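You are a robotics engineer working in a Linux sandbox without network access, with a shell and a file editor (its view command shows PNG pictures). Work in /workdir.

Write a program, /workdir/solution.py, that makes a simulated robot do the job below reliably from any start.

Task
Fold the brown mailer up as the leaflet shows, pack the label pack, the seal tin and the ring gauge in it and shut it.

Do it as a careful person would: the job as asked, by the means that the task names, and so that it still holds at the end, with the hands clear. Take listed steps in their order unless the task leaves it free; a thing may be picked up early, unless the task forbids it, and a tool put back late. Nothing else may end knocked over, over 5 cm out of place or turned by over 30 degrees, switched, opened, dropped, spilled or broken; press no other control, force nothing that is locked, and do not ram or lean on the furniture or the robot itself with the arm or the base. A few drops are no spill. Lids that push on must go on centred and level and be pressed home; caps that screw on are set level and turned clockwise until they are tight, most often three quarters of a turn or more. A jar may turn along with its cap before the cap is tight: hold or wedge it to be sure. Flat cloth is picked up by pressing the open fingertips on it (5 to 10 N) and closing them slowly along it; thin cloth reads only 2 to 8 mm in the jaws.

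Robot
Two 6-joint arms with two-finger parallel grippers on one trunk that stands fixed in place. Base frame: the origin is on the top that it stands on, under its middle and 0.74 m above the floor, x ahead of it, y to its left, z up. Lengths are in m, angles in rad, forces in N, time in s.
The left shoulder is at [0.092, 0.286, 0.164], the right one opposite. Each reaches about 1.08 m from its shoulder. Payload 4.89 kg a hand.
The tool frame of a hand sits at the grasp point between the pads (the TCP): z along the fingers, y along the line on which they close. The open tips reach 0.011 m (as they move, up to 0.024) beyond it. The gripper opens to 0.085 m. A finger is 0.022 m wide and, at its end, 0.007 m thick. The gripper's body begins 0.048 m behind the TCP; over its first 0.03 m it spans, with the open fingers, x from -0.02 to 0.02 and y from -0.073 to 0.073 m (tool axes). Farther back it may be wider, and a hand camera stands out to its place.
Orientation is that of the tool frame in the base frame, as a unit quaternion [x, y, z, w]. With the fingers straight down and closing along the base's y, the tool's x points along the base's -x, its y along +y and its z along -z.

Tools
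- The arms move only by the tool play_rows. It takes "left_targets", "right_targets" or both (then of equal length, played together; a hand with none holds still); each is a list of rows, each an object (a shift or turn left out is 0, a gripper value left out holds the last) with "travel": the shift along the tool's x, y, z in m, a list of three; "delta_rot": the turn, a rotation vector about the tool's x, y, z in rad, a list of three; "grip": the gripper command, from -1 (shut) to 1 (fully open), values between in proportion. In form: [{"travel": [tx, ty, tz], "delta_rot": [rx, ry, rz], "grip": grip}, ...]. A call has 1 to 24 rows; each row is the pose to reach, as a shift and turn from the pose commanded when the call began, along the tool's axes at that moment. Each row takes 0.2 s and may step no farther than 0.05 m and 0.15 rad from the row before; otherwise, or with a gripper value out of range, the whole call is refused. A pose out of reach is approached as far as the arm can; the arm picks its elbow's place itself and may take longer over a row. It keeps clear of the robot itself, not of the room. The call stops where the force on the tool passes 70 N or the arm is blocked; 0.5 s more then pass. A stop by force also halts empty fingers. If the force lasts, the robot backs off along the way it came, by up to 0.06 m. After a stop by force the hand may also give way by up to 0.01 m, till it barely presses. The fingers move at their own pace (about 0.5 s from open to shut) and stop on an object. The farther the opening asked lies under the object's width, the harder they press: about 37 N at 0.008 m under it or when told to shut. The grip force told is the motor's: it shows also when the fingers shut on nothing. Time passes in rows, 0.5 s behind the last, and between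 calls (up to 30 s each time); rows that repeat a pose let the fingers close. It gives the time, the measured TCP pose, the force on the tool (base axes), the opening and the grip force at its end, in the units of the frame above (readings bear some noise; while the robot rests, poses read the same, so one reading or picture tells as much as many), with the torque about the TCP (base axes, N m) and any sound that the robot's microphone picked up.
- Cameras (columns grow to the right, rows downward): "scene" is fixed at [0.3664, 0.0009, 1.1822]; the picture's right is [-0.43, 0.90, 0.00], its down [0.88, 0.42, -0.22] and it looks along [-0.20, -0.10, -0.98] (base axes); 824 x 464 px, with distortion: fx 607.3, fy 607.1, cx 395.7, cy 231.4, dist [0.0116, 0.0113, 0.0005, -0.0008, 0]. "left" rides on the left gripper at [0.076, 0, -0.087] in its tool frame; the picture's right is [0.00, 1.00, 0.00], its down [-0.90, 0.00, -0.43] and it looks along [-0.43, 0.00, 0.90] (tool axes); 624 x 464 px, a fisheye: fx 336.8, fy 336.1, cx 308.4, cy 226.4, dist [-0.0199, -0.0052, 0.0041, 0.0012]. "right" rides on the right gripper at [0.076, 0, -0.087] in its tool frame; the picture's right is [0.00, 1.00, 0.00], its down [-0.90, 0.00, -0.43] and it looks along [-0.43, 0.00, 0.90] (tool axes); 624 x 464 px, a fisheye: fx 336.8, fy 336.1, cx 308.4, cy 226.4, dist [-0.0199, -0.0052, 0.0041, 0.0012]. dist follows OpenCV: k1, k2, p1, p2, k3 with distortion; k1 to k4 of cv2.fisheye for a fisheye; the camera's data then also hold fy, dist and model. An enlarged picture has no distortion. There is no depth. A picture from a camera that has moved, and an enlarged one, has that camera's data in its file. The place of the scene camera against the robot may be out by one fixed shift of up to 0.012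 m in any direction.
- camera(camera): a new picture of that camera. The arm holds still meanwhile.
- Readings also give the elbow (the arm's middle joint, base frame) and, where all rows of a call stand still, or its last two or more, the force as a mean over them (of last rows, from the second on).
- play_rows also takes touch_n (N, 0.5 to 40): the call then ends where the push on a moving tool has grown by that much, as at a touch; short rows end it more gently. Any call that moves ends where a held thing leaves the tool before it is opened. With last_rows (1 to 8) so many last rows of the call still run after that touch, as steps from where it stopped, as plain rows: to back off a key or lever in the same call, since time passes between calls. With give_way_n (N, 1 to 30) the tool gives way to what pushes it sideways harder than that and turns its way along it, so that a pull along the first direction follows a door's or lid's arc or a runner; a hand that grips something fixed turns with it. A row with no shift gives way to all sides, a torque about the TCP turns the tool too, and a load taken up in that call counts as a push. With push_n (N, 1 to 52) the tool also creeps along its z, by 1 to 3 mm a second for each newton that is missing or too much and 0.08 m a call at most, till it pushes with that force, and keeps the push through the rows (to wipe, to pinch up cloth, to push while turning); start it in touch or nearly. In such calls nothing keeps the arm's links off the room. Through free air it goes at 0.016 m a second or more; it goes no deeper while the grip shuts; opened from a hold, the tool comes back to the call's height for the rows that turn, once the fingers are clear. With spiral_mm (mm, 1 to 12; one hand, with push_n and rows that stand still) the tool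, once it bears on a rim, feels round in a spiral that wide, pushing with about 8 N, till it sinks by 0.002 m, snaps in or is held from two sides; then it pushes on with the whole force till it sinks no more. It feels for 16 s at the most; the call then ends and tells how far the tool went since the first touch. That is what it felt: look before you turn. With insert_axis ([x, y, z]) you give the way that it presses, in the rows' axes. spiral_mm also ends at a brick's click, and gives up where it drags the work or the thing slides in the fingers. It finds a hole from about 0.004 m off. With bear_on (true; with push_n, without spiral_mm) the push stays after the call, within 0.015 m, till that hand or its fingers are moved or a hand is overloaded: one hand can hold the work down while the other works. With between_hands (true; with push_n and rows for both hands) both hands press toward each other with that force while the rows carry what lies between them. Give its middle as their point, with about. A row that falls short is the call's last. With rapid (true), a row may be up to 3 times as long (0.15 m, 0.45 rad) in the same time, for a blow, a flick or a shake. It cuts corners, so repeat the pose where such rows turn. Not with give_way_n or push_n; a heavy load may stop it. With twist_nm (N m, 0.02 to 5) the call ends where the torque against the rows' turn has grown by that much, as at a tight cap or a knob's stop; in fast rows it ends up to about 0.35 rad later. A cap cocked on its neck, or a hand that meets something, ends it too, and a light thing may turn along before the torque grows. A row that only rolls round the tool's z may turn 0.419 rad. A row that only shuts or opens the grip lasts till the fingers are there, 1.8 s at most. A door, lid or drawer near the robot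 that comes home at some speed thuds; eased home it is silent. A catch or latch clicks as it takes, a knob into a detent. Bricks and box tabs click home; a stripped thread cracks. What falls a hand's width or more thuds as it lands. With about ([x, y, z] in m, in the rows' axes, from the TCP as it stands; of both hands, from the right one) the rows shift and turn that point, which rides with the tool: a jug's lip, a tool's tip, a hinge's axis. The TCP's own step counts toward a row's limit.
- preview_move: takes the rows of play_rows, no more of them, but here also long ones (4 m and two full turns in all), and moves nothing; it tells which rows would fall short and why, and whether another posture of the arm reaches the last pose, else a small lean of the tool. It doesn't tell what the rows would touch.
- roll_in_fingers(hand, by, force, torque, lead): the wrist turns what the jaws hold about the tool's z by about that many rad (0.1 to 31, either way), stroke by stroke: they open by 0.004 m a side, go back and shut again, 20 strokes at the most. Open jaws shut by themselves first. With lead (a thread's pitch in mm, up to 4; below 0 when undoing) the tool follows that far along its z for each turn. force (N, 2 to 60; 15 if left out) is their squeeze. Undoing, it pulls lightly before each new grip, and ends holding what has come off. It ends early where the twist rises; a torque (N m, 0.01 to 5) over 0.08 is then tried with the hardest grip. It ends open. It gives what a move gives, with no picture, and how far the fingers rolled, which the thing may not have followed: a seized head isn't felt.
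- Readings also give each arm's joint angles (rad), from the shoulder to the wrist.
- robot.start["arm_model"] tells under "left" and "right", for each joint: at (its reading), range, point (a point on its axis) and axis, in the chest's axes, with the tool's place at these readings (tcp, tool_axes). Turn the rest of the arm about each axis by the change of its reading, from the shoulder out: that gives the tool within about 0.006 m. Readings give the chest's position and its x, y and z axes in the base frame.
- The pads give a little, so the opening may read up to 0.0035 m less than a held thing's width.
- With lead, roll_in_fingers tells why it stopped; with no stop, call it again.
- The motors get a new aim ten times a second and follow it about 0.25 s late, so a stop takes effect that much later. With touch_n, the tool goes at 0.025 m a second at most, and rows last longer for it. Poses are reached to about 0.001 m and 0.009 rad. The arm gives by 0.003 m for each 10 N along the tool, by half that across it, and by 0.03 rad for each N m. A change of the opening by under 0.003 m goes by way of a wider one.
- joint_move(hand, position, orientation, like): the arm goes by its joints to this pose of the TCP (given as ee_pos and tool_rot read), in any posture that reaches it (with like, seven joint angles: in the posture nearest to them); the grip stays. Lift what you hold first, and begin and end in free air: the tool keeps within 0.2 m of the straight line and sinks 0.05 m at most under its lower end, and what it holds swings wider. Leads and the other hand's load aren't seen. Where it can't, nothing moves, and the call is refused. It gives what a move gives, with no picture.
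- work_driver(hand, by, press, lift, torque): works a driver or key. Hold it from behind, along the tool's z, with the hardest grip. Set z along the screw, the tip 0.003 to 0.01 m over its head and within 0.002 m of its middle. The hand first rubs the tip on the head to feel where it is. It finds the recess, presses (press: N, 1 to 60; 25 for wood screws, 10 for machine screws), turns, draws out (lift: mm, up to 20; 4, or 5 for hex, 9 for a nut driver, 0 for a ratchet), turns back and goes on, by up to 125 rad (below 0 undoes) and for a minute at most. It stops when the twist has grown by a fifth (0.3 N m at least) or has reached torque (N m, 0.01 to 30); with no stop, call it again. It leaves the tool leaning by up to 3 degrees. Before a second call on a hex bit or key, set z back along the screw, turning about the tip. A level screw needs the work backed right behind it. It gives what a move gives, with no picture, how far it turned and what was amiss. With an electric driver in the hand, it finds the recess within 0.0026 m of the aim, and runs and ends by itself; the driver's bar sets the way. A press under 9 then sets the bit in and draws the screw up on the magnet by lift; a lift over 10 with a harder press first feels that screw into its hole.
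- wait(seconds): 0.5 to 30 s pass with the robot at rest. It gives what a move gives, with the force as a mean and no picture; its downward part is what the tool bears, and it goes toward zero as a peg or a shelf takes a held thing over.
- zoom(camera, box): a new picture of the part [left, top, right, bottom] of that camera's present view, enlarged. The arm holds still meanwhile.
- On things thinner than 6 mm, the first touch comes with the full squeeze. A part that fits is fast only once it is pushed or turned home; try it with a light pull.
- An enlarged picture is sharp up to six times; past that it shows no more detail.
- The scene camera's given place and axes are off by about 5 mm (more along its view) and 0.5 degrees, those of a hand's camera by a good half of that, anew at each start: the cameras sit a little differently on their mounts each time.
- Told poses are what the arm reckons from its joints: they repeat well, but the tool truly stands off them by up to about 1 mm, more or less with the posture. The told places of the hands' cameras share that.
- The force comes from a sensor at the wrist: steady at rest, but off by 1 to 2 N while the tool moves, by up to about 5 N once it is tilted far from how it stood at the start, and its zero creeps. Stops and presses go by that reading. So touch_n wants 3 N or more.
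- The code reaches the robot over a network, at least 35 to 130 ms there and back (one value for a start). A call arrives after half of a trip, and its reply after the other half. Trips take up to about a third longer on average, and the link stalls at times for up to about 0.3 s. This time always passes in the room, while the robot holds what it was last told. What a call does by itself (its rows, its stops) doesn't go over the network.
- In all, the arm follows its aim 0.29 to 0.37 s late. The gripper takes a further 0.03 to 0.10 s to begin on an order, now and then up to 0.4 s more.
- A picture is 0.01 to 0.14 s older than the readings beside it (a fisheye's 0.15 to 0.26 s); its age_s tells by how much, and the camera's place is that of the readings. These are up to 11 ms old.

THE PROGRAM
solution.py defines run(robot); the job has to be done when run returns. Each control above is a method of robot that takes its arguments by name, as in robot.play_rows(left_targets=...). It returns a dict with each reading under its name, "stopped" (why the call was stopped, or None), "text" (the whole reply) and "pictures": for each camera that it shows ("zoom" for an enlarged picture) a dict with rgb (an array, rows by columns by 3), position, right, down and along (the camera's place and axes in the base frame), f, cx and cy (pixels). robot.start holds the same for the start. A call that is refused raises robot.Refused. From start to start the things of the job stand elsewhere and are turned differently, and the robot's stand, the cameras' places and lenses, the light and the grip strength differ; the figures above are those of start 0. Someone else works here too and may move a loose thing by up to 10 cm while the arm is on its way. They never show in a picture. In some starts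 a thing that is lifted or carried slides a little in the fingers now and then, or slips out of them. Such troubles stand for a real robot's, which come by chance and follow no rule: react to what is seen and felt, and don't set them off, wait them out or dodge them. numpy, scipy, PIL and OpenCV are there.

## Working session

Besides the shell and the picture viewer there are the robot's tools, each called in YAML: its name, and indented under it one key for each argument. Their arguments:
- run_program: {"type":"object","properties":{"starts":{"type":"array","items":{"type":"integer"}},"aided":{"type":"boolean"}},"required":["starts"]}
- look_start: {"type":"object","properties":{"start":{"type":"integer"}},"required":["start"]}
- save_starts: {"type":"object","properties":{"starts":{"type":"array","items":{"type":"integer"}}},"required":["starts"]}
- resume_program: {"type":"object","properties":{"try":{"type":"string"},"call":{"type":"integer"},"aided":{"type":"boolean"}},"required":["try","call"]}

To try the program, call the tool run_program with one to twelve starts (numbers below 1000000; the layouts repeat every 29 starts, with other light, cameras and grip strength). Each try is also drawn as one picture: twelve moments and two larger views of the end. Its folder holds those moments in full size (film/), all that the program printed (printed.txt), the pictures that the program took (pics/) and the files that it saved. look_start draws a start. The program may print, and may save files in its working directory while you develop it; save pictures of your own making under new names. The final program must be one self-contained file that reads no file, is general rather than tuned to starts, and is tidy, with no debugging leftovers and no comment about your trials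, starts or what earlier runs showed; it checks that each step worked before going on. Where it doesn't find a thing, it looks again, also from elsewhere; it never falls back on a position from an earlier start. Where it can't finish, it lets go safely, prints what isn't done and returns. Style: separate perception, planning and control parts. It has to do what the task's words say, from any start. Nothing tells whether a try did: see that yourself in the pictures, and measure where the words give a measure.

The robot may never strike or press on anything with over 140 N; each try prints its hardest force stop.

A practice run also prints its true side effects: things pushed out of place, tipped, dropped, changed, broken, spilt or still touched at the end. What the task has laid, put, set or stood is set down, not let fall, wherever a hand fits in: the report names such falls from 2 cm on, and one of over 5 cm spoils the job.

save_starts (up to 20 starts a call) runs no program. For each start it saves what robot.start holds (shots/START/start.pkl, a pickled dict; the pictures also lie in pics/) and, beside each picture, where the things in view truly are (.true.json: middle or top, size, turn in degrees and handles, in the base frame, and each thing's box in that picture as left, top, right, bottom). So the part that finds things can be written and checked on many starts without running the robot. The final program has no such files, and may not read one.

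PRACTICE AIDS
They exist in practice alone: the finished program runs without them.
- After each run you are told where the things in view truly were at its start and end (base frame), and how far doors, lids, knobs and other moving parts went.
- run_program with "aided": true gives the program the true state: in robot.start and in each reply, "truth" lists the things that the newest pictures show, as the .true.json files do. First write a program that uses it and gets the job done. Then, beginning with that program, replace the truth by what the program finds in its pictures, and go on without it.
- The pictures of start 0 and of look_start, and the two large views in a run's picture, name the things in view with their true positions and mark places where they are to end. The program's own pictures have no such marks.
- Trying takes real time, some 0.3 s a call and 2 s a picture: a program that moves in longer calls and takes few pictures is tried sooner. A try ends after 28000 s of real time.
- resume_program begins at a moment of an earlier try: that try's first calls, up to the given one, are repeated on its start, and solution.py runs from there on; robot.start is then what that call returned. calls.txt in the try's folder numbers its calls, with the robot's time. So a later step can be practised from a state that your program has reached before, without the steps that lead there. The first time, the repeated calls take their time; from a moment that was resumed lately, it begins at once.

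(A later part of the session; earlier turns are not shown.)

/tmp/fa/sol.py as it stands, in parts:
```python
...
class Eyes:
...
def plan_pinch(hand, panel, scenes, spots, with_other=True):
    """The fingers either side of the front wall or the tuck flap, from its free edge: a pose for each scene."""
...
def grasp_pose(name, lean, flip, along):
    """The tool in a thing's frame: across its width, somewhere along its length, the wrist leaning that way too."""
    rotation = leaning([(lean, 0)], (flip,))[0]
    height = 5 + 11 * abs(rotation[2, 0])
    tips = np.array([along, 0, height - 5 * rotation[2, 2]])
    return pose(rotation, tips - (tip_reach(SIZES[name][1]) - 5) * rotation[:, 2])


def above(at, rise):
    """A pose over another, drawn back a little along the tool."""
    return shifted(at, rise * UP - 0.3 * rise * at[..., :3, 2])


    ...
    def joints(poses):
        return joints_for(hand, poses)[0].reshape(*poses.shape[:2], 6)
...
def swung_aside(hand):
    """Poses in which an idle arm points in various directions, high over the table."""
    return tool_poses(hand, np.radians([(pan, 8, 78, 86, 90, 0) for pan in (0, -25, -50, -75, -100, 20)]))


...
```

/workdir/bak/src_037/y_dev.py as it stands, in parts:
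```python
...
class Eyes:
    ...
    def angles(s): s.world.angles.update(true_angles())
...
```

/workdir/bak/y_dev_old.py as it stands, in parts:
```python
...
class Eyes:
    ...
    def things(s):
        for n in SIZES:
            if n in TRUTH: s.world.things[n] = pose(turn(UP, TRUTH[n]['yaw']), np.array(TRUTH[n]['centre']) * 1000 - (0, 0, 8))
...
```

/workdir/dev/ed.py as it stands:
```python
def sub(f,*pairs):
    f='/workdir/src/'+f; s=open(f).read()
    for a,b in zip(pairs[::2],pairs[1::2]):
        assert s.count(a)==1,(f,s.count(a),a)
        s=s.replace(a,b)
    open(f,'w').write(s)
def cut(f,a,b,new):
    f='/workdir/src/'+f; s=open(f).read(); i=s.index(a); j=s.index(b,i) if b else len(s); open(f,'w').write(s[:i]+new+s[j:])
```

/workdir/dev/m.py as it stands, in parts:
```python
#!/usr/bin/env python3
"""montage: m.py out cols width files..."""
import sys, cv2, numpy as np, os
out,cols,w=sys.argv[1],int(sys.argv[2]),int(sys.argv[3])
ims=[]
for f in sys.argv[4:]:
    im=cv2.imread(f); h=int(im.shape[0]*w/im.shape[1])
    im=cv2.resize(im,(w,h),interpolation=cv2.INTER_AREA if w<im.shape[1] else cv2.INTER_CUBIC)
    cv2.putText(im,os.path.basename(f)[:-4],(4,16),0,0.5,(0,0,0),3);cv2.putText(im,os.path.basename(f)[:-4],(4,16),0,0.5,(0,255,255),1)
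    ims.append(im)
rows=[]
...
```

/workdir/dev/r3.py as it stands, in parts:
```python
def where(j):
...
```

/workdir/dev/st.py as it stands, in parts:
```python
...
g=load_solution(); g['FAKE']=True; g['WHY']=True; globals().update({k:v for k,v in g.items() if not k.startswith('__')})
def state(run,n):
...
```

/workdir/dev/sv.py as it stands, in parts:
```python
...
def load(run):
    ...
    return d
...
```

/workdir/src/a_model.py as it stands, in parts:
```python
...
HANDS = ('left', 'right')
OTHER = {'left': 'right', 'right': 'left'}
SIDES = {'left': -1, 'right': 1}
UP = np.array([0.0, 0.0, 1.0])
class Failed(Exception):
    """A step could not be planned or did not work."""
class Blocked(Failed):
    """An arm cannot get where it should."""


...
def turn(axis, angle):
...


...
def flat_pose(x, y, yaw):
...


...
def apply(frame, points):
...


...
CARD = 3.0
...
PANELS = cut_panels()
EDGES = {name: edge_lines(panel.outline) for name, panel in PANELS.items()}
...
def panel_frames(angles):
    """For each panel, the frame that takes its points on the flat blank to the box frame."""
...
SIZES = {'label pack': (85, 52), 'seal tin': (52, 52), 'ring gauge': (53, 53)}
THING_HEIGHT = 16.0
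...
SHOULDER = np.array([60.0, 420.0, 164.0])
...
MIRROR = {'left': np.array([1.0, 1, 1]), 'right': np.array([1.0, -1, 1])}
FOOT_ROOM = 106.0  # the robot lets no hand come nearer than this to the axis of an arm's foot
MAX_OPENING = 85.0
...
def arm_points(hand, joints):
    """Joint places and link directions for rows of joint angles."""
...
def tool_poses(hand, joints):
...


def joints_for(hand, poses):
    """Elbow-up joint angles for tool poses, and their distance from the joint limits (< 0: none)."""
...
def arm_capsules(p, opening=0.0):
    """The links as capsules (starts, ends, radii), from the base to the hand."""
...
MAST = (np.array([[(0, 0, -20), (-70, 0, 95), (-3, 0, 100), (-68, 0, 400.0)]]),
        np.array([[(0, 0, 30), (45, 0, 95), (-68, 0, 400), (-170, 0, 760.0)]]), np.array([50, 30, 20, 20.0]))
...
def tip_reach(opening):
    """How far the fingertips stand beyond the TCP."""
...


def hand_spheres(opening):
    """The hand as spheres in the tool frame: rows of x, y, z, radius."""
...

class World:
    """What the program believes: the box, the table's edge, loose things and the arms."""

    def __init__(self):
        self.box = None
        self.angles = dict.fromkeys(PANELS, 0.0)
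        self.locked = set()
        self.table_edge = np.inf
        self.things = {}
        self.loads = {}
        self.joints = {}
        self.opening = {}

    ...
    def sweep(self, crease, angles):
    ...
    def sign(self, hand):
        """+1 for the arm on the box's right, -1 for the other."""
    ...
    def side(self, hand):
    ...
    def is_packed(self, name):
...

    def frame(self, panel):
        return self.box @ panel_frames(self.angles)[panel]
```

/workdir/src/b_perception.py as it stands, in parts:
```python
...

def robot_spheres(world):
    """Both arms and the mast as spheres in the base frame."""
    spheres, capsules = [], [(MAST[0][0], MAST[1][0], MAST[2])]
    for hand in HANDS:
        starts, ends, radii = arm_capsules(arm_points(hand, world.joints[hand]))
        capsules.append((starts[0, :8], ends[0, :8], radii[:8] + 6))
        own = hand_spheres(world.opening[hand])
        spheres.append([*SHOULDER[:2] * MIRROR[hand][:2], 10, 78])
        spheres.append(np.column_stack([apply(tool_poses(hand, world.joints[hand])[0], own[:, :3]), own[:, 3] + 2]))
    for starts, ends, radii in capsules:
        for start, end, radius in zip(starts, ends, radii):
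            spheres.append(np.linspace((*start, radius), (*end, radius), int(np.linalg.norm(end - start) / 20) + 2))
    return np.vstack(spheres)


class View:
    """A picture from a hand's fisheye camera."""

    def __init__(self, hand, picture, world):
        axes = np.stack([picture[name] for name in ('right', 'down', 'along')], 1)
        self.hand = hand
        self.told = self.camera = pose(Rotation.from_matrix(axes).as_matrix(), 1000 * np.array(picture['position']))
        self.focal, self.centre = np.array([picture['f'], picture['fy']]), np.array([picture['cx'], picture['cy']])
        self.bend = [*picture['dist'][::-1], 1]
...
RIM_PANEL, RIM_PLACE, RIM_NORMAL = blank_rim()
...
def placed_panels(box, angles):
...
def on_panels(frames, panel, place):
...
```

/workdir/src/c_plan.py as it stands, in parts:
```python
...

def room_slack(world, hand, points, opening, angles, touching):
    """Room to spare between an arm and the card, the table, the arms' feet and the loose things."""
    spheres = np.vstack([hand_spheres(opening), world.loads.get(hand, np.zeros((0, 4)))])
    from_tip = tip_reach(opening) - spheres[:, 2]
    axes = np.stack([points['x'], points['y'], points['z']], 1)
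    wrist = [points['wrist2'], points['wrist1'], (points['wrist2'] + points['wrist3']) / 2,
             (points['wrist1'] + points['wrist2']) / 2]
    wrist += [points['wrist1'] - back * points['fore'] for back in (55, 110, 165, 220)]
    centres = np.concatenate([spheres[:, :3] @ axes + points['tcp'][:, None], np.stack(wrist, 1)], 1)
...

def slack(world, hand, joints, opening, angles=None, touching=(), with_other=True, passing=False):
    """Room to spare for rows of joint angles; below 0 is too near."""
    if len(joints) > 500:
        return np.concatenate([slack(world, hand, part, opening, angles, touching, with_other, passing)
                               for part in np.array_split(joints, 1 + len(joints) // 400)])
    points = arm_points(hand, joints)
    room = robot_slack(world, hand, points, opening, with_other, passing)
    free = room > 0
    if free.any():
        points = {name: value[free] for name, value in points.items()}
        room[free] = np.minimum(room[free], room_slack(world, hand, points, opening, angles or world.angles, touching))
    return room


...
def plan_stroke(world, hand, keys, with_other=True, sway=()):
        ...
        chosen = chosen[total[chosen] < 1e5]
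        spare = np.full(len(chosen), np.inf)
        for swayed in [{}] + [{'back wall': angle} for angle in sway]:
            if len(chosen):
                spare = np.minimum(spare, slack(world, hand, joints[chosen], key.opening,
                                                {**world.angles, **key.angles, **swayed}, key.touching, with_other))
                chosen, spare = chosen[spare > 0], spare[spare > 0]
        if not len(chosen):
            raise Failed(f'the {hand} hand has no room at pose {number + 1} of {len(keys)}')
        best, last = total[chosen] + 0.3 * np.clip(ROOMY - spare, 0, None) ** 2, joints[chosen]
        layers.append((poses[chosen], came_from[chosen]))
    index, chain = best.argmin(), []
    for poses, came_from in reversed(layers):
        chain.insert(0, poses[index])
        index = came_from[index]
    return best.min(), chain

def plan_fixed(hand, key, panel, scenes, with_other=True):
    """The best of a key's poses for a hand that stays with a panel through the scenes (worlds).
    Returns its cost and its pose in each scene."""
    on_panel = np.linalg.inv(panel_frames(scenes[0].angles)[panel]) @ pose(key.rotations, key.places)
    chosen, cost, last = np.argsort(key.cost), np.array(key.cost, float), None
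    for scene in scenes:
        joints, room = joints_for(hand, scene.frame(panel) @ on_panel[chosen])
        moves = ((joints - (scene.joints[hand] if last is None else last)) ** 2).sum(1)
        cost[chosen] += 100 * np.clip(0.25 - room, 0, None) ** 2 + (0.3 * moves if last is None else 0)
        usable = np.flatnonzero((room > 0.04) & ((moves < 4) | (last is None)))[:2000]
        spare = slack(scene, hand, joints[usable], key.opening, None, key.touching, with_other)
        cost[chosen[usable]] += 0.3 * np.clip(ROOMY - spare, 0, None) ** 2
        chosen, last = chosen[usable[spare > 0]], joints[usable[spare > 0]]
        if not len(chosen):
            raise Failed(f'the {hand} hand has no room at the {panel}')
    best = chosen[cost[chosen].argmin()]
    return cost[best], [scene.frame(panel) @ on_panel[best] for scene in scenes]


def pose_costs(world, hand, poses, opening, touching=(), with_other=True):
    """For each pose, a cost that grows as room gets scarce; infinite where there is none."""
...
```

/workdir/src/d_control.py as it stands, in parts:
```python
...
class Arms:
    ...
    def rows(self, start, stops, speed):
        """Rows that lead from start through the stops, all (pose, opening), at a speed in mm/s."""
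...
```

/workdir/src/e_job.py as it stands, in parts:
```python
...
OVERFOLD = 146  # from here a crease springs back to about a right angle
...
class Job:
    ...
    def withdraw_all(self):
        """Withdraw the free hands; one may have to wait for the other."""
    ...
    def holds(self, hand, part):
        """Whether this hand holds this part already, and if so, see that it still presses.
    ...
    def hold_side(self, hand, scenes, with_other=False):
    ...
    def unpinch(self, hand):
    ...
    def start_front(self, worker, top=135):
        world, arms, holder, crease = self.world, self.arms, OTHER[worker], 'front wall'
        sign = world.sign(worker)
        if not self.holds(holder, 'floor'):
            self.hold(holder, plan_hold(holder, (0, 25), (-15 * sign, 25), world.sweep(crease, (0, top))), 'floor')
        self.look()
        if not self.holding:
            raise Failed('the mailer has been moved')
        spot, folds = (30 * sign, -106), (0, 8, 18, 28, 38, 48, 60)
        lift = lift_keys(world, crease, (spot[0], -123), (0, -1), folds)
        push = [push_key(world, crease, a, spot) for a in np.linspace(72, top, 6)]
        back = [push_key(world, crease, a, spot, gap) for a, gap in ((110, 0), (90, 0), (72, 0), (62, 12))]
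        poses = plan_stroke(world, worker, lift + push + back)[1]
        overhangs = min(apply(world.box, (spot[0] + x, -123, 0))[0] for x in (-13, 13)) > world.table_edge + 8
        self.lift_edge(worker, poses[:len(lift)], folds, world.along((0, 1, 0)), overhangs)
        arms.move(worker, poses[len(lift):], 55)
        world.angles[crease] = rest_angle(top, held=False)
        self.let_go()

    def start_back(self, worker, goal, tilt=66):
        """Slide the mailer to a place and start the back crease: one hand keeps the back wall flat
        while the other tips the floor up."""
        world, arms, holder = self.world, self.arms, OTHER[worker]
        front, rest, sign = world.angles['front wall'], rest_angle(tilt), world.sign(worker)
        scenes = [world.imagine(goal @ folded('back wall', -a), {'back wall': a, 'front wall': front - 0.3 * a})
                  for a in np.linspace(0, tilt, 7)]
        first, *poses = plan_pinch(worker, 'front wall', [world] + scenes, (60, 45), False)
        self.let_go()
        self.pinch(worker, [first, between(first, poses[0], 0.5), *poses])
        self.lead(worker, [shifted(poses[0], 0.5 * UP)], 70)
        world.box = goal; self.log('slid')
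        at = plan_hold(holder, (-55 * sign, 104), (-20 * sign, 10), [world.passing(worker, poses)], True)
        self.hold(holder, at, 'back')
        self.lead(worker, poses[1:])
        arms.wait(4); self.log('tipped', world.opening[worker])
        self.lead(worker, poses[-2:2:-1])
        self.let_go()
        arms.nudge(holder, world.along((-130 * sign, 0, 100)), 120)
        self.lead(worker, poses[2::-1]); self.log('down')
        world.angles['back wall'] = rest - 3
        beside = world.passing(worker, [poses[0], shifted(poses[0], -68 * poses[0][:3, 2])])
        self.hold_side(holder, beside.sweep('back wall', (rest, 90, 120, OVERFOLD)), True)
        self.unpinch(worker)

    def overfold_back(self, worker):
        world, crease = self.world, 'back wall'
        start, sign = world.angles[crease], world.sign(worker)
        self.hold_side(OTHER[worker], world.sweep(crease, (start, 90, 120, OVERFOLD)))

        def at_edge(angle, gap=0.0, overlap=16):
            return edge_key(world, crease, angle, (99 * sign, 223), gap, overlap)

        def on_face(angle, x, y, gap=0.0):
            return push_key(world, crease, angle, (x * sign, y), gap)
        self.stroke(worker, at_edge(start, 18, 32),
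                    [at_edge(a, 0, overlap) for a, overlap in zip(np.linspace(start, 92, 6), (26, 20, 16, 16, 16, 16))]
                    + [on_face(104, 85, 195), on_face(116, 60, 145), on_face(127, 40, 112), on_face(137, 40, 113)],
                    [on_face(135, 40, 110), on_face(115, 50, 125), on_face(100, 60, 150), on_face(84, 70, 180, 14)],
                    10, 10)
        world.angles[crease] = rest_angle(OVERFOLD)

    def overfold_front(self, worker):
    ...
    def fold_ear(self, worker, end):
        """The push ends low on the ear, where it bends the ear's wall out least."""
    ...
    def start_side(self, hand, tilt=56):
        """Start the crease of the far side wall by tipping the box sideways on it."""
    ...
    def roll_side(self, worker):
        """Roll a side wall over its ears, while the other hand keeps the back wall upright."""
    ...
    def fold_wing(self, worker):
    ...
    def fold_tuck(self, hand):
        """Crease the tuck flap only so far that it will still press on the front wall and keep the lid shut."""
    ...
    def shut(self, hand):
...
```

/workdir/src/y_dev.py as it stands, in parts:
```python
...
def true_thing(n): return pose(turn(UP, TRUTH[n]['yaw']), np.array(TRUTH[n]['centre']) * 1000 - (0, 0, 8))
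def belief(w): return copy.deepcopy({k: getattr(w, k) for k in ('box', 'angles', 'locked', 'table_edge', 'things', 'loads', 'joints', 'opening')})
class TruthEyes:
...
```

View /tmp/m.png

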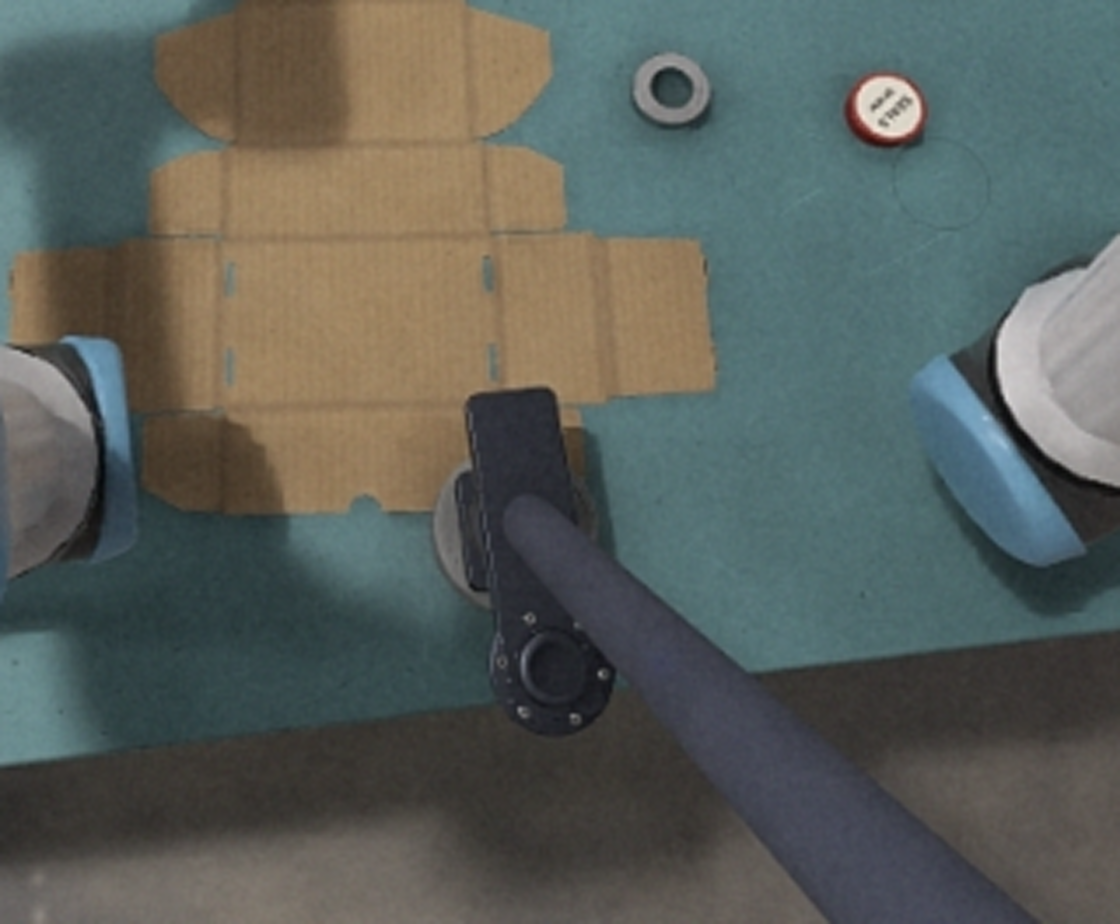

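```bash
cd /workdir; cat > /tmp/e.py <<'EOF'
from ed import *
# --- models
cut('b_perception.py','def robot_spheres(world):','class View:','')
sub('a_model.py','''class World:
''','''def robot_spheres(world, with_hands=True):
    """The mast and both arms as spheres in the base frame; without the hands, they end at the forearms."""
    spheres, capsules = [], list(zip(MAST[0][0], MAST[1][0], MAST[2]))
    for hand in HANDS:
        starts, ends, radii = arm_capsules(arm_points(hand, world.joints[hand]))
        capsules += list(zip(starts[0], ends[0], radii + 6 * with_hands))[:8 if with_hands else 5]
        spheres.append([*SHOULDER[:2] * MIRROR[hand][:2], 10, 78])
        if with_hands:
            own, tool = hand_spheres(world.opening[hand]), tool_poses(hand, world.joints[hand])[0]
            spheres.append(np.column_stack([apply(tool, own[:, :3]), own[:, 3] + 2]))
    for start, end, radius in capsules:
        spheres.append(np.linspace((*start, radius), (*end, radius), int(np.linalg.norm(end - start) / 20) + 2))
    return np.vstack(spheres)


class World:
''','''        self.table_edge = np.inf
''','''        self.table_edge = np.inf      # the x at which the free table ends
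        self.walled = False           # whether it ends there because the leaflet stands on it
        self.table_ends = -np.inf, np.inf
''','''    def frame(self, panel):
        return self.box @ panel_frames(self.angles)[panel]''','''    def frame(self, panel):
        return self.box @ panel_frames(self.angles)[panel]

    def put_box(self, box):
        """Give the box another place, and with it what is packed."""
        move = box @ np.linalg.inv(self.box)
        self.things = {name: move @ at if self.is_packed(name) else at for name, at in self.things.items()}
        self.box = box

    def from_leaflet(self, points):
        """How far points are from the room that is left to the leaflet, which leans back."""
        if not self.walled:
            return np.full(points.shape[:-1], np.inf)
        return np.maximum(0.89 * (self.table_edge + points[..., 2] / 2 - points[..., 0]), points[..., 2] - 275)''')
# --- planning
cut('c_plan.py','def room_slack(','def slack(','''def card_gaps(box, angles, centres, within, spared):
    """How far points are from the card, where that is less than within; spared(panel) tells which points to skip."""
    gaps = np.full(centres.shape[:-1], np.inf, np.float32)
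    for name, frame in panel_frames(angles).items():
        back = np.linalg.inv(box @ frame).astype(np.float32)
        off = abs(centres @ back[2, :3] + (back[2, 3] - np.float32(CARD / 2)))
        near = np.nonzero((off < within) & ~spared(name))
        normals, offsets = EDGES[name]
        beside = (normals @ back[:2, :3] @ centres[near].T + (normals @ back[:2, 3] - offsets)[:, None]).max(0)
        gaps[near] = np.minimum(gaps[near], np.hypot(np.maximum(beside, 0), off[near]) - CARD / 2)
    return gaps


def room_slack(world, hand, points, opening, angles, touching):
    """Room to spare between an arm and the card, the table, the leaflet, the arms' feet and the loose things."""
    spheres = np.vstack([hand_spheres(opening), world.loads.get(hand, np.zeros((0, 4)))])
    from_tip = tip_reach(opening) - spheres[:, 2]
    axes = np.stack([points['x'], points['y'], points['z']], 1)
    links = [points['wrist2'], (points['wrist2'] + points['wrist3']) / 2, (points['wrist1'] + points['wrist2']) / 2]
    links += [points['wrist1'] - back * points['fore'] for back in range(0, 390, 55)]
    inner = [points['shoulder'] + rise * points['upper'] for rise in range(0, 430, 70)]
    inner += [points['shoulder'] + aside * points['side'] for aside in (-15, 50)]
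    centres = np.concatenate([spheres[:, :3] @ axes + points['tcp'][:, None], np.stack(links + inner, 1)], 1)
    centres = centres.astype(np.float32)
    from_tip = np.append(from_tip, [300] * len(links + inner))
    reach = np.append(spheres[:, 3], [48] * len(links) + [55] * len(inner)) + np.clip(0.1 * from_tip - 4, -2, 8)
    fingers = from_tip < (75 if 'deep' in touching else 40)
    over_table = (centres[..., 0] < world.table_edge + 15 + reach) & ~(fingers & ('table' in touching))
    from_foot = np.hypot(centres[..., 0] - SHOULDER[0], abs(centres[..., 1]) - SHOULDER[1]) - FOOT_ROOM
    from_foot[:, -len(inner):] = np.inf
    gaps = np.minimum(np.where(over_table, centres[..., 2], np.inf), world.from_leaflet(centres))
    gaps = np.minimum(gaps, np.maximum(from_foot, centres[..., 2] - SHOULDER[2]))
    for name, thing in world.things.items():
        length, width = SIZES[name]
        off = (centres[..., :2] - thing[:2, 3]) @ thing[:2, :2]
        beside = (np.linalg.norm(off, axis=-1) - width / 2 if length == width
                  else (abs(off) - (length / 2, width / 2)).max(-1))
        gap = np.hypot(np.maximum(beside, 0), np.maximum(centres[..., 2] - thing[2, 3] - THING_HEIGHT, 0))
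        gaps = np.minimum(gaps, np.where(fingers & (name in touching), np.inf, gap))
    if world.box is not None:
        gaps = np.minimum(gaps, card_gaps(world.box, angles, centres, (reach + 27).astype(np.float32),
                                          lambda panel: fingers & (panel in touching)))
    return np.minimum((gaps - reach).min(1), 25)


def card_slack(world, with_arms=True):
    """Room to spare between the card and the leaflet or the robot, whose feet flat card slides under."""
    spheres, frames = robot_spheres(world, False), placed_panels(world.box, world.angles)
    if not with_arms:
        spheres = spheres[np.isin(abs(spheres[:, 1]), (0, SHOULDER[1]))]
    rim = on_panels(frames, RIM_PANEL, RIM_PLACE)
    flat = {name: rim[RIM_PANEL == number, 2].max() < 12 for number, name in enumerate(PANELS)}
    gaps = card_gaps(world.box, world.angles, spheres[:, :3], spheres[:, 3] + 27, flat.get)
    return min((gaps - spheres[:, 3]).min(), world.from_leaflet(rim).min())


''')
EOF
dev/P /tmp/e.py; grep -n "world.box = \|world.box, " src/e_job.py; python3 - <<'EOF'
import pickle
for s in (14,):
    d=pickle.load(open(f'/workdir/shots/{s}/start.pkl','rb')); print({k:v for k,v in d.items() if 'ee_pos' in k})
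import glob
print(sorted(round(pickle.load(open(f,'rb'))[h+'_ee_pos'][2],2) for f in glob.glob('/workdir/shots/*/start.pkl') for h in('left','right')))
EOF
```

```text
61:            middle = apply(world.box, (0, 20, 65))
83:                    views.append(self.view(hand, apply(world.box, (0, 20, 50)), 25 * MIRROR[hand][1], 62, 440))
102:        middle, close = apply(world.box, (0, 50, 0)), []
144:        self.holding = Hold(hand, at, part, self.world.box, newtons, unloaded)
288:        overhangs = min(apply(world.box, (spot[0] + x, -123, 0))[0] for x in (-13, 13)) > world.table_edge + 8
305:        world.box = goal; self.log('slid')
354:        world.box = self.place
375:        world.box = self.place
468:                middle = apply(self.world.box, (0, -20, 70))
586:        distance, angle = apart(self.world.box, self.place)
614:        self.clear_way([world.box, first, self.place])
{'left_ee_pos': [0.4825, 0.2859, 0.2834], 'right_ee_pos': [0.5508, -0.1064, 0.3038]}
[0.23, 0.23, 0.24, 0.24, 0.24, 0.24, 0.24, 0.25, 0.25, 0.25, 0.25, 0.25, 0.25, 0.25, 0.25, 0.25, 0.25, 0.25, 0.25, 0.26, 0.26, 0.26, 0.26, 0.26, 0.26, 0.26, 0.27, 0.27, 0.27, 0.27, 0.27, 0.27, 0.27, 0.27, 0.28, 0.28, 0.28, 0.28, 0.28, 0.29, 0.29, 0.29, 0.29, 0.29, 0.29, 0.3, 0.3, 0.3, 0.3, 0.3, 0.3, 0.31, 0.31, 0.31, 0.31, 0.31, 0.31, 0.32, 0.32, 0.33, 0.34, 0.34, 0.34, 0.34]
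```

save_starts:
  starts: [43,72,101,49,78]

```text
shots/43: start.pkl, pics/000_scene.true.json, pics/000_right.true.json, pics/000_left.true.json
shots/72: start.pkl, pics/000_scene.true.json, pics/000_right.true.json, pics/000_left.true.json
shots/101: start.pkl, pics/000_scene.true.json, pics/000_right.true.json, pics/000_left.true.json
shots/49: start.pkl, pics/000_scene.true.json, pics/000_right.true.json, pics/000_left.true.json
shots/78: start.pkl, pics/000_scene.true.json, pics/000_right.true.json, pics/000_left.true.json
```

```bash
cd /workdir; python3 - <<'EOF'
import pickle
for s in (43,72,101,49,78):
    d=pickle.load(open(f'/workdir/shots/{s}/start.pkl','rb')); print(s,{k:v for k,v in d.items() if 'ee_pos' in k})
EOF
python3 dev/m.py /tmp/m.png 3 520 shots/43/pics/000_scene.png shots/72/pics/000_scene.png shots/101/pics/000_scene.png shots/20/pics/000_scene.png shots/49/pics/000_scene.png shots/78/pics/000_scene.png
```

```text
43 {'left_ee_pos': [0.5399, 0.2985, 0.3292], 'right_ee_pos': [0.5344, -0.1702, 0.2432]}
72 {'left_ee_pos': [0.6302, 0.3456, 0.3029], 'right_ee_pos': [0.5471, -0.1236, 0.3404]}
101 {'left_ee_pos': [0.6719, 0.3505, 0.2334], 'right_ee_pos': [0.5249, -0.1982, 0.2448]}
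49 {'left_ee_pos': [0.3848, -0.0552, 0.3361], 'right_ee_pos': [0.4008, -0.443, 0.328]}
78 {'left_ee_pos': [0.4737, -0.0294, 0.2945], 'right_ee_pos': [0.4039, -0.5788, 0.2734]}
```

View /tmp/m.png

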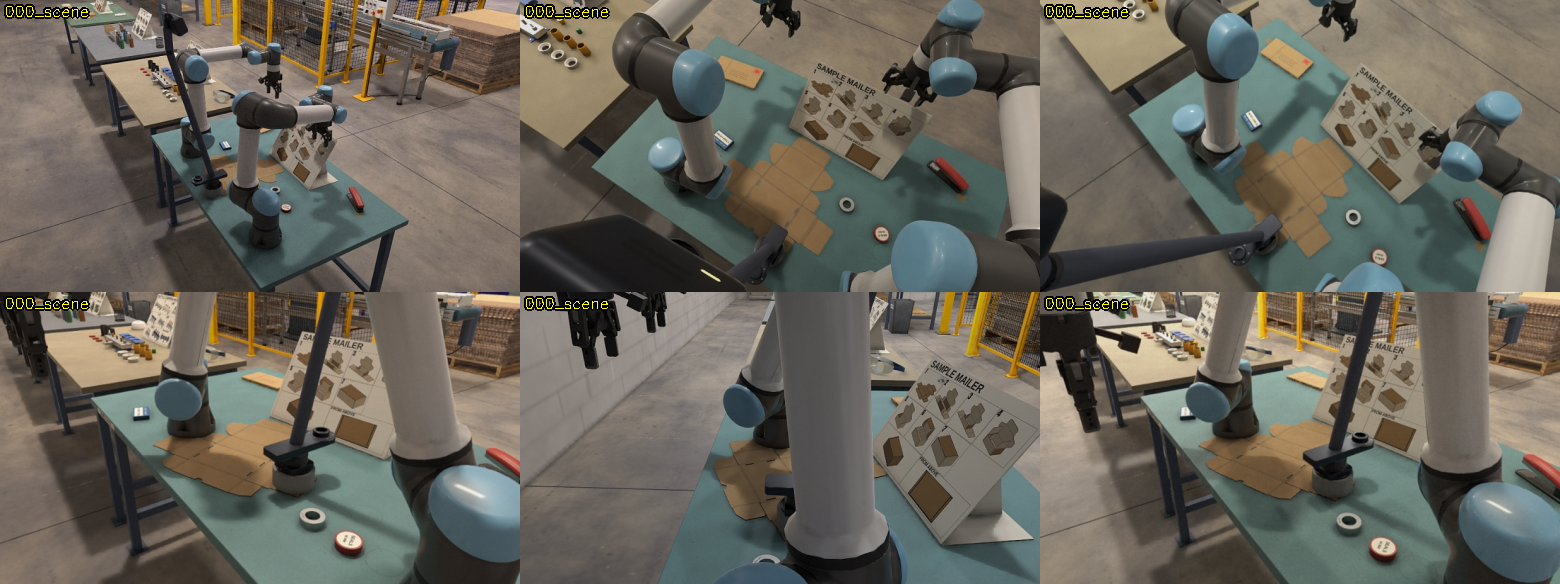

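```bash
cd /workdir; cat > /tmp/e.py <<'EOF'
from ed import *
sub('c_plan.py',"raise Failed(f'the {hand} hand has no room at pose","raise Blocked(f'the {hand} hand has no room at pose",
"raise Failed(f'the {hand} hand has no room at the {panel}')","raise Blocked(f'the {hand} hand has no room at the {panel}')",
'''def slack(world''','''def check_card(scenes, with_arms=True):
    if any(card_slack(scene, with_arms) < 2 for scene in scenes):
        raise Blocked('the card has no room')


def slack(world''')
sub('a_model.py','"""An arm cannot get where it should."""','"""There is no room for an arm or the card to get where it should."""')
open('/workdir/src/d_control.py','a').write('''

class ImaginedArms(Arms):
    """Arms that move only in an imagined world, and feel there what they expect."""

    def __init__(self, arms, world):
        self.world, self.aim, self.asked, self.clicks = world, dict(arms.aim), dict(arms.asked), 0

    def pose(self, hand):
        return self.aim[hand]

    def force(self, hand):
        return np.zeros(3)

    def wait(self, seconds):
        pass

    def play(self, hand, rows):
        self.aim[hand], self.asked[hand] = rows[-1]
        self.world.joints[hand], self.world.opening[hand] = joints_for(hand, self.aim[hand])[0][0], self.asked[hand]

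    def press(self, *_):
        return 0.0
''')
open('/workdir/src/e_job.py','a').write('''

class Rehearsal(Job):
    """The job in thought, with the mailer at some place, to see whether there is room for its steps."""

    def __init__(self, job, place):
        self.world = copy.deepcopy(job.world)
        self.arms = ImaginedArms(job.arms, self.world)
        self.holding, self.pinching, self.rolled, self.posts, self.place = None, set(), set(), {}, place
        self.world.put_box(place)
        for hand in HANDS:
            self.arms.play(hand, [(swung_aside(hand)[0], MAX_OPENING)])

    def look(self, *creases):
        self.withdraw_all()

    def check_pinch(self, hand):
        pass

    def drive_home(self, hand):
        self.unpinch(hand)
''')
sub('e_job.py',"""        spot, folds = (30 * sign, -106), (0, 8, 18, 28, 38, 48, 60)
""","""        spot, folds = (30 * sign, -106), (0, 8, 18, 28, 38, 48, 60)
""","""        sign = world.sign(worker)
        if not self.holds(holder, 'floor'):""","""        sign = world.sign(worker)
        check_card(world.sweep(crease, (15, 30, 45, 60, 90)), False)
        if not self.holds(holder, 'floor'):""",
"""        first, *poses = plan_pinch(worker, 'front wall', [world] + scenes, (60, 45), False)
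""","""        check_card(scenes + scenes[0].sweep('back wall', (10, 20, 30, 40)), False)
        first, *poses = plan_pinch(worker, 'front wall', [world] + scenes, (60, 45), False)
""",
"""        self.hold_side(OTHER[worker], world.sweep(crease, (start, 90, 120, OVERFOLD)))

""","""        self.hold_side(OTHER[worker], world.sweep(crease, (start, 90, 120, OVERFOLD)))
        check_card(world.sweep(crease, np.linspace(start, 90, 5)), False)

""")
EOF
dev/P /tmp/e.py; dev/B; cat > dev/feas3.py <<'EOF'
"""which steps can be rehearsed with the box at a pose"""
from st import *
import time
g['WHY']=False; g['plan_travel']=g['_plan_travel']
def fresh(edge,walled=False):
    job=state('047_start89',1); w=job.world; w.things={}; w.table_edge=edge; w.walled=walled; job.holding=None; job.pinching=set(); return job
def quick(on=True):
    if on: ImaginedArms.travel=lambda s,h,T,o=None: s.play(h,[(T,s.asked[h] if o is None else o)])
    elif 'travel' in vars(ImaginedArms): del ImaginedArms.travel
ears={f'{s} {e} ear':92 for s in SIDES for e in ('front','back')}
def wall(s): return {f'{s} outer wall':90,f'{s} wall top':81,f'{s} inner wall':99}
up={'front wall':88,'back wall':89,**ears}; done={**up,**wall('left'),**wall('right')}; wings={**done,'left lid wing':92,'right lid wing':92}
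def pack(job,h):
    w=job.world; ok=0
    for layer,n in enumerate(SIZES):
        t=w.box @ pose([turn(UP, 90), turn(UP, 270)], (0, 3, CARD + layer * 16))
        ok+=any(np.isfinite(sum(pose_costs(w,h,above(t@grasp_pose(n,lean,flip,0),r),65,('table','floor',*SIZES)) for r in (0,25,55))).any() for lean in range(0,41,10) for flip in (0,180))
    if ok<3: raise Failed('pack')
STEPS={
 'sf':(lambda j,h:{},lambda j,h:j.start_front(h)),
 'sb':(lambda j,h:{'front wall':64},lambda j,h:j.start_back(h,j.world.box)),
 'ob':(lambda j,h:{'front wall':64,'back wall':30},lambda j,h:j.overfold_back(h)),
 'o5':(lambda j,h:{'front wall':64,'back wall':52},lambda j,h:j.overfold_back(h)),
 'of':(lambda j,h:{'front wall':64,'back wall':80},lambda j,h:j.overfold_front(h)),
 'be':(lambda j,h:{'front wall':84,'back wall':78},lambda j,h:j.fold_ear(h,'back')),
 'fe':(lambda j,h:{'front wall':84,'back wall':74,j.world.side(h)+' back ear':92},lambda j,h:j.fold_ear(h,'front')),
 'ss':(lambda j,h:{**up,'front wall':80,'back wall':73},lambda j,h:j.start_side(h)),
 'ro':(lambda j,h:{**up,'back wall':75,j.world.side(h)+' outer wall':26},lambda j,h:j.roll_side(h)),
 'pk':(lambda j,h:done,pack),
 'wi':(lambda j,h:done,lambda j,h:j.fold_wing(h)),
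 'tu':(lambda j,h:wings,lambda j,h:j.fold_tuck(h)),
 'sh':(lambda j,h:{**wings,'tuck flap':60},lambda j,h:j.shut(h))}
def attempt(job,box,step,h):
    job.world.box=box; job.world.angles=dict.fromkeys(PANELS,0.0); job.world.angles.update(STEPS[step][0](job,h))
    r=Rehearsal(job,box)
    try: r.look(); STEPS[step][1](r,h); return None
    except Failed as e: return str(e)
def code(e): return '-' if 'pose' in e else 'c' if 'card' in e else 'h' if 'floor' in e else 'p' if 'at the' in e else 'w' if 'way' in e else '?'
def line(job,x,y,yaw,steps=STEPS):
    out=[]
    for s in steps:
        r=[attempt(job,flat_pose(x,y,yaw),s,h) for h in HANDS]
        out.append(s+':'+('L' if r[0] is None else code(r[0]))+('R' if r[1] is None else code(r[1])))
    return ' '.join(out)
if __name__=='__main__':
    job=fresh(abs(float(sys.argv[1])),float(sys.argv[1])<0); quick(not os.environ.get('FULL'))
    for a in sys.argv[3:]:
        p=[float(v) for v in a.split(',')]; t=time.time(); print(a.ljust(14),line(job,*p,steps=sys.argv[2].split(',') if sys.argv[2]!='all' else STEPS),round(time.time()-t),flush=True)
EOF
sed -i "s/for k in ('box', 'angles', 'locked', 'table_edge',/for k in ('box', 'angles', 'locked', 'table_edge', 'walled', 'table_ends',/" src/y_dev.py; dev/B
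(dev/P dev/feas3.py -447 all 260,0,90 280,0,90 300,0,90 > /tmp/a.txt 2>&1 &  dev/P dev/feas3.py 247 all 222,0,90 222,60,90 222,120,90 > /tmp/b.txt 2>&1; wait); cat /tmp/a.txt /tmp/b.txt
```

```text
260,0,90       sf:LR sb:cc ob:cc o5:LR of:LR be:LR fe:LR ss:LR ro:LR pk:LR wi:LR tu:LR sh:LR 28
280,0,90       sf:LR sb:cc ob:cc o5:LR of:LR be:LR fe:LR ss:LR ro:LR pk:LR wi:LR tu:pp sh:LR 30
300,0,90       sf:LR sb:cc ob:cc o5:LR of:LR be:LR fe:LR ss:LR ro:LR pk:LR wi:LR tu:pp sh:LR 26
222,0,90       sf:LR sb:cc ob:cc o5:LR of:LR be:-- fe:LR ss:LR ro:LR pk:LR wi:LR tu:LR sh:LR 25
222,60,90      sf:LR sb:cc ob:cc o5:L- of:LR be:-R fe:LR ss:LR ro:-R pk:LR wi:LR tu:LR sh:LR 26
222,120,90     sf:LR sb:cc ob:cc o5:Lh of:LR be:-R fe:-R ss:LR ro:-R pk:LR wi:LR tu:LR sh:LR 23
```

```bash
cd /workdir; ls; wc -l src/*.py
```

```text
__pycache__
bak
dev
pics
runs
shots
solution.py
src
start0
view
   369 src/a_model.py
   417 src/b_perception.py
   281 src/c2_keys.py
   248 src/c_plan.py
   156 src/d_control.py
   676 src/e_job.py
   201 src/y_dev.py
    19 src/z_run.py
  2367 total
```

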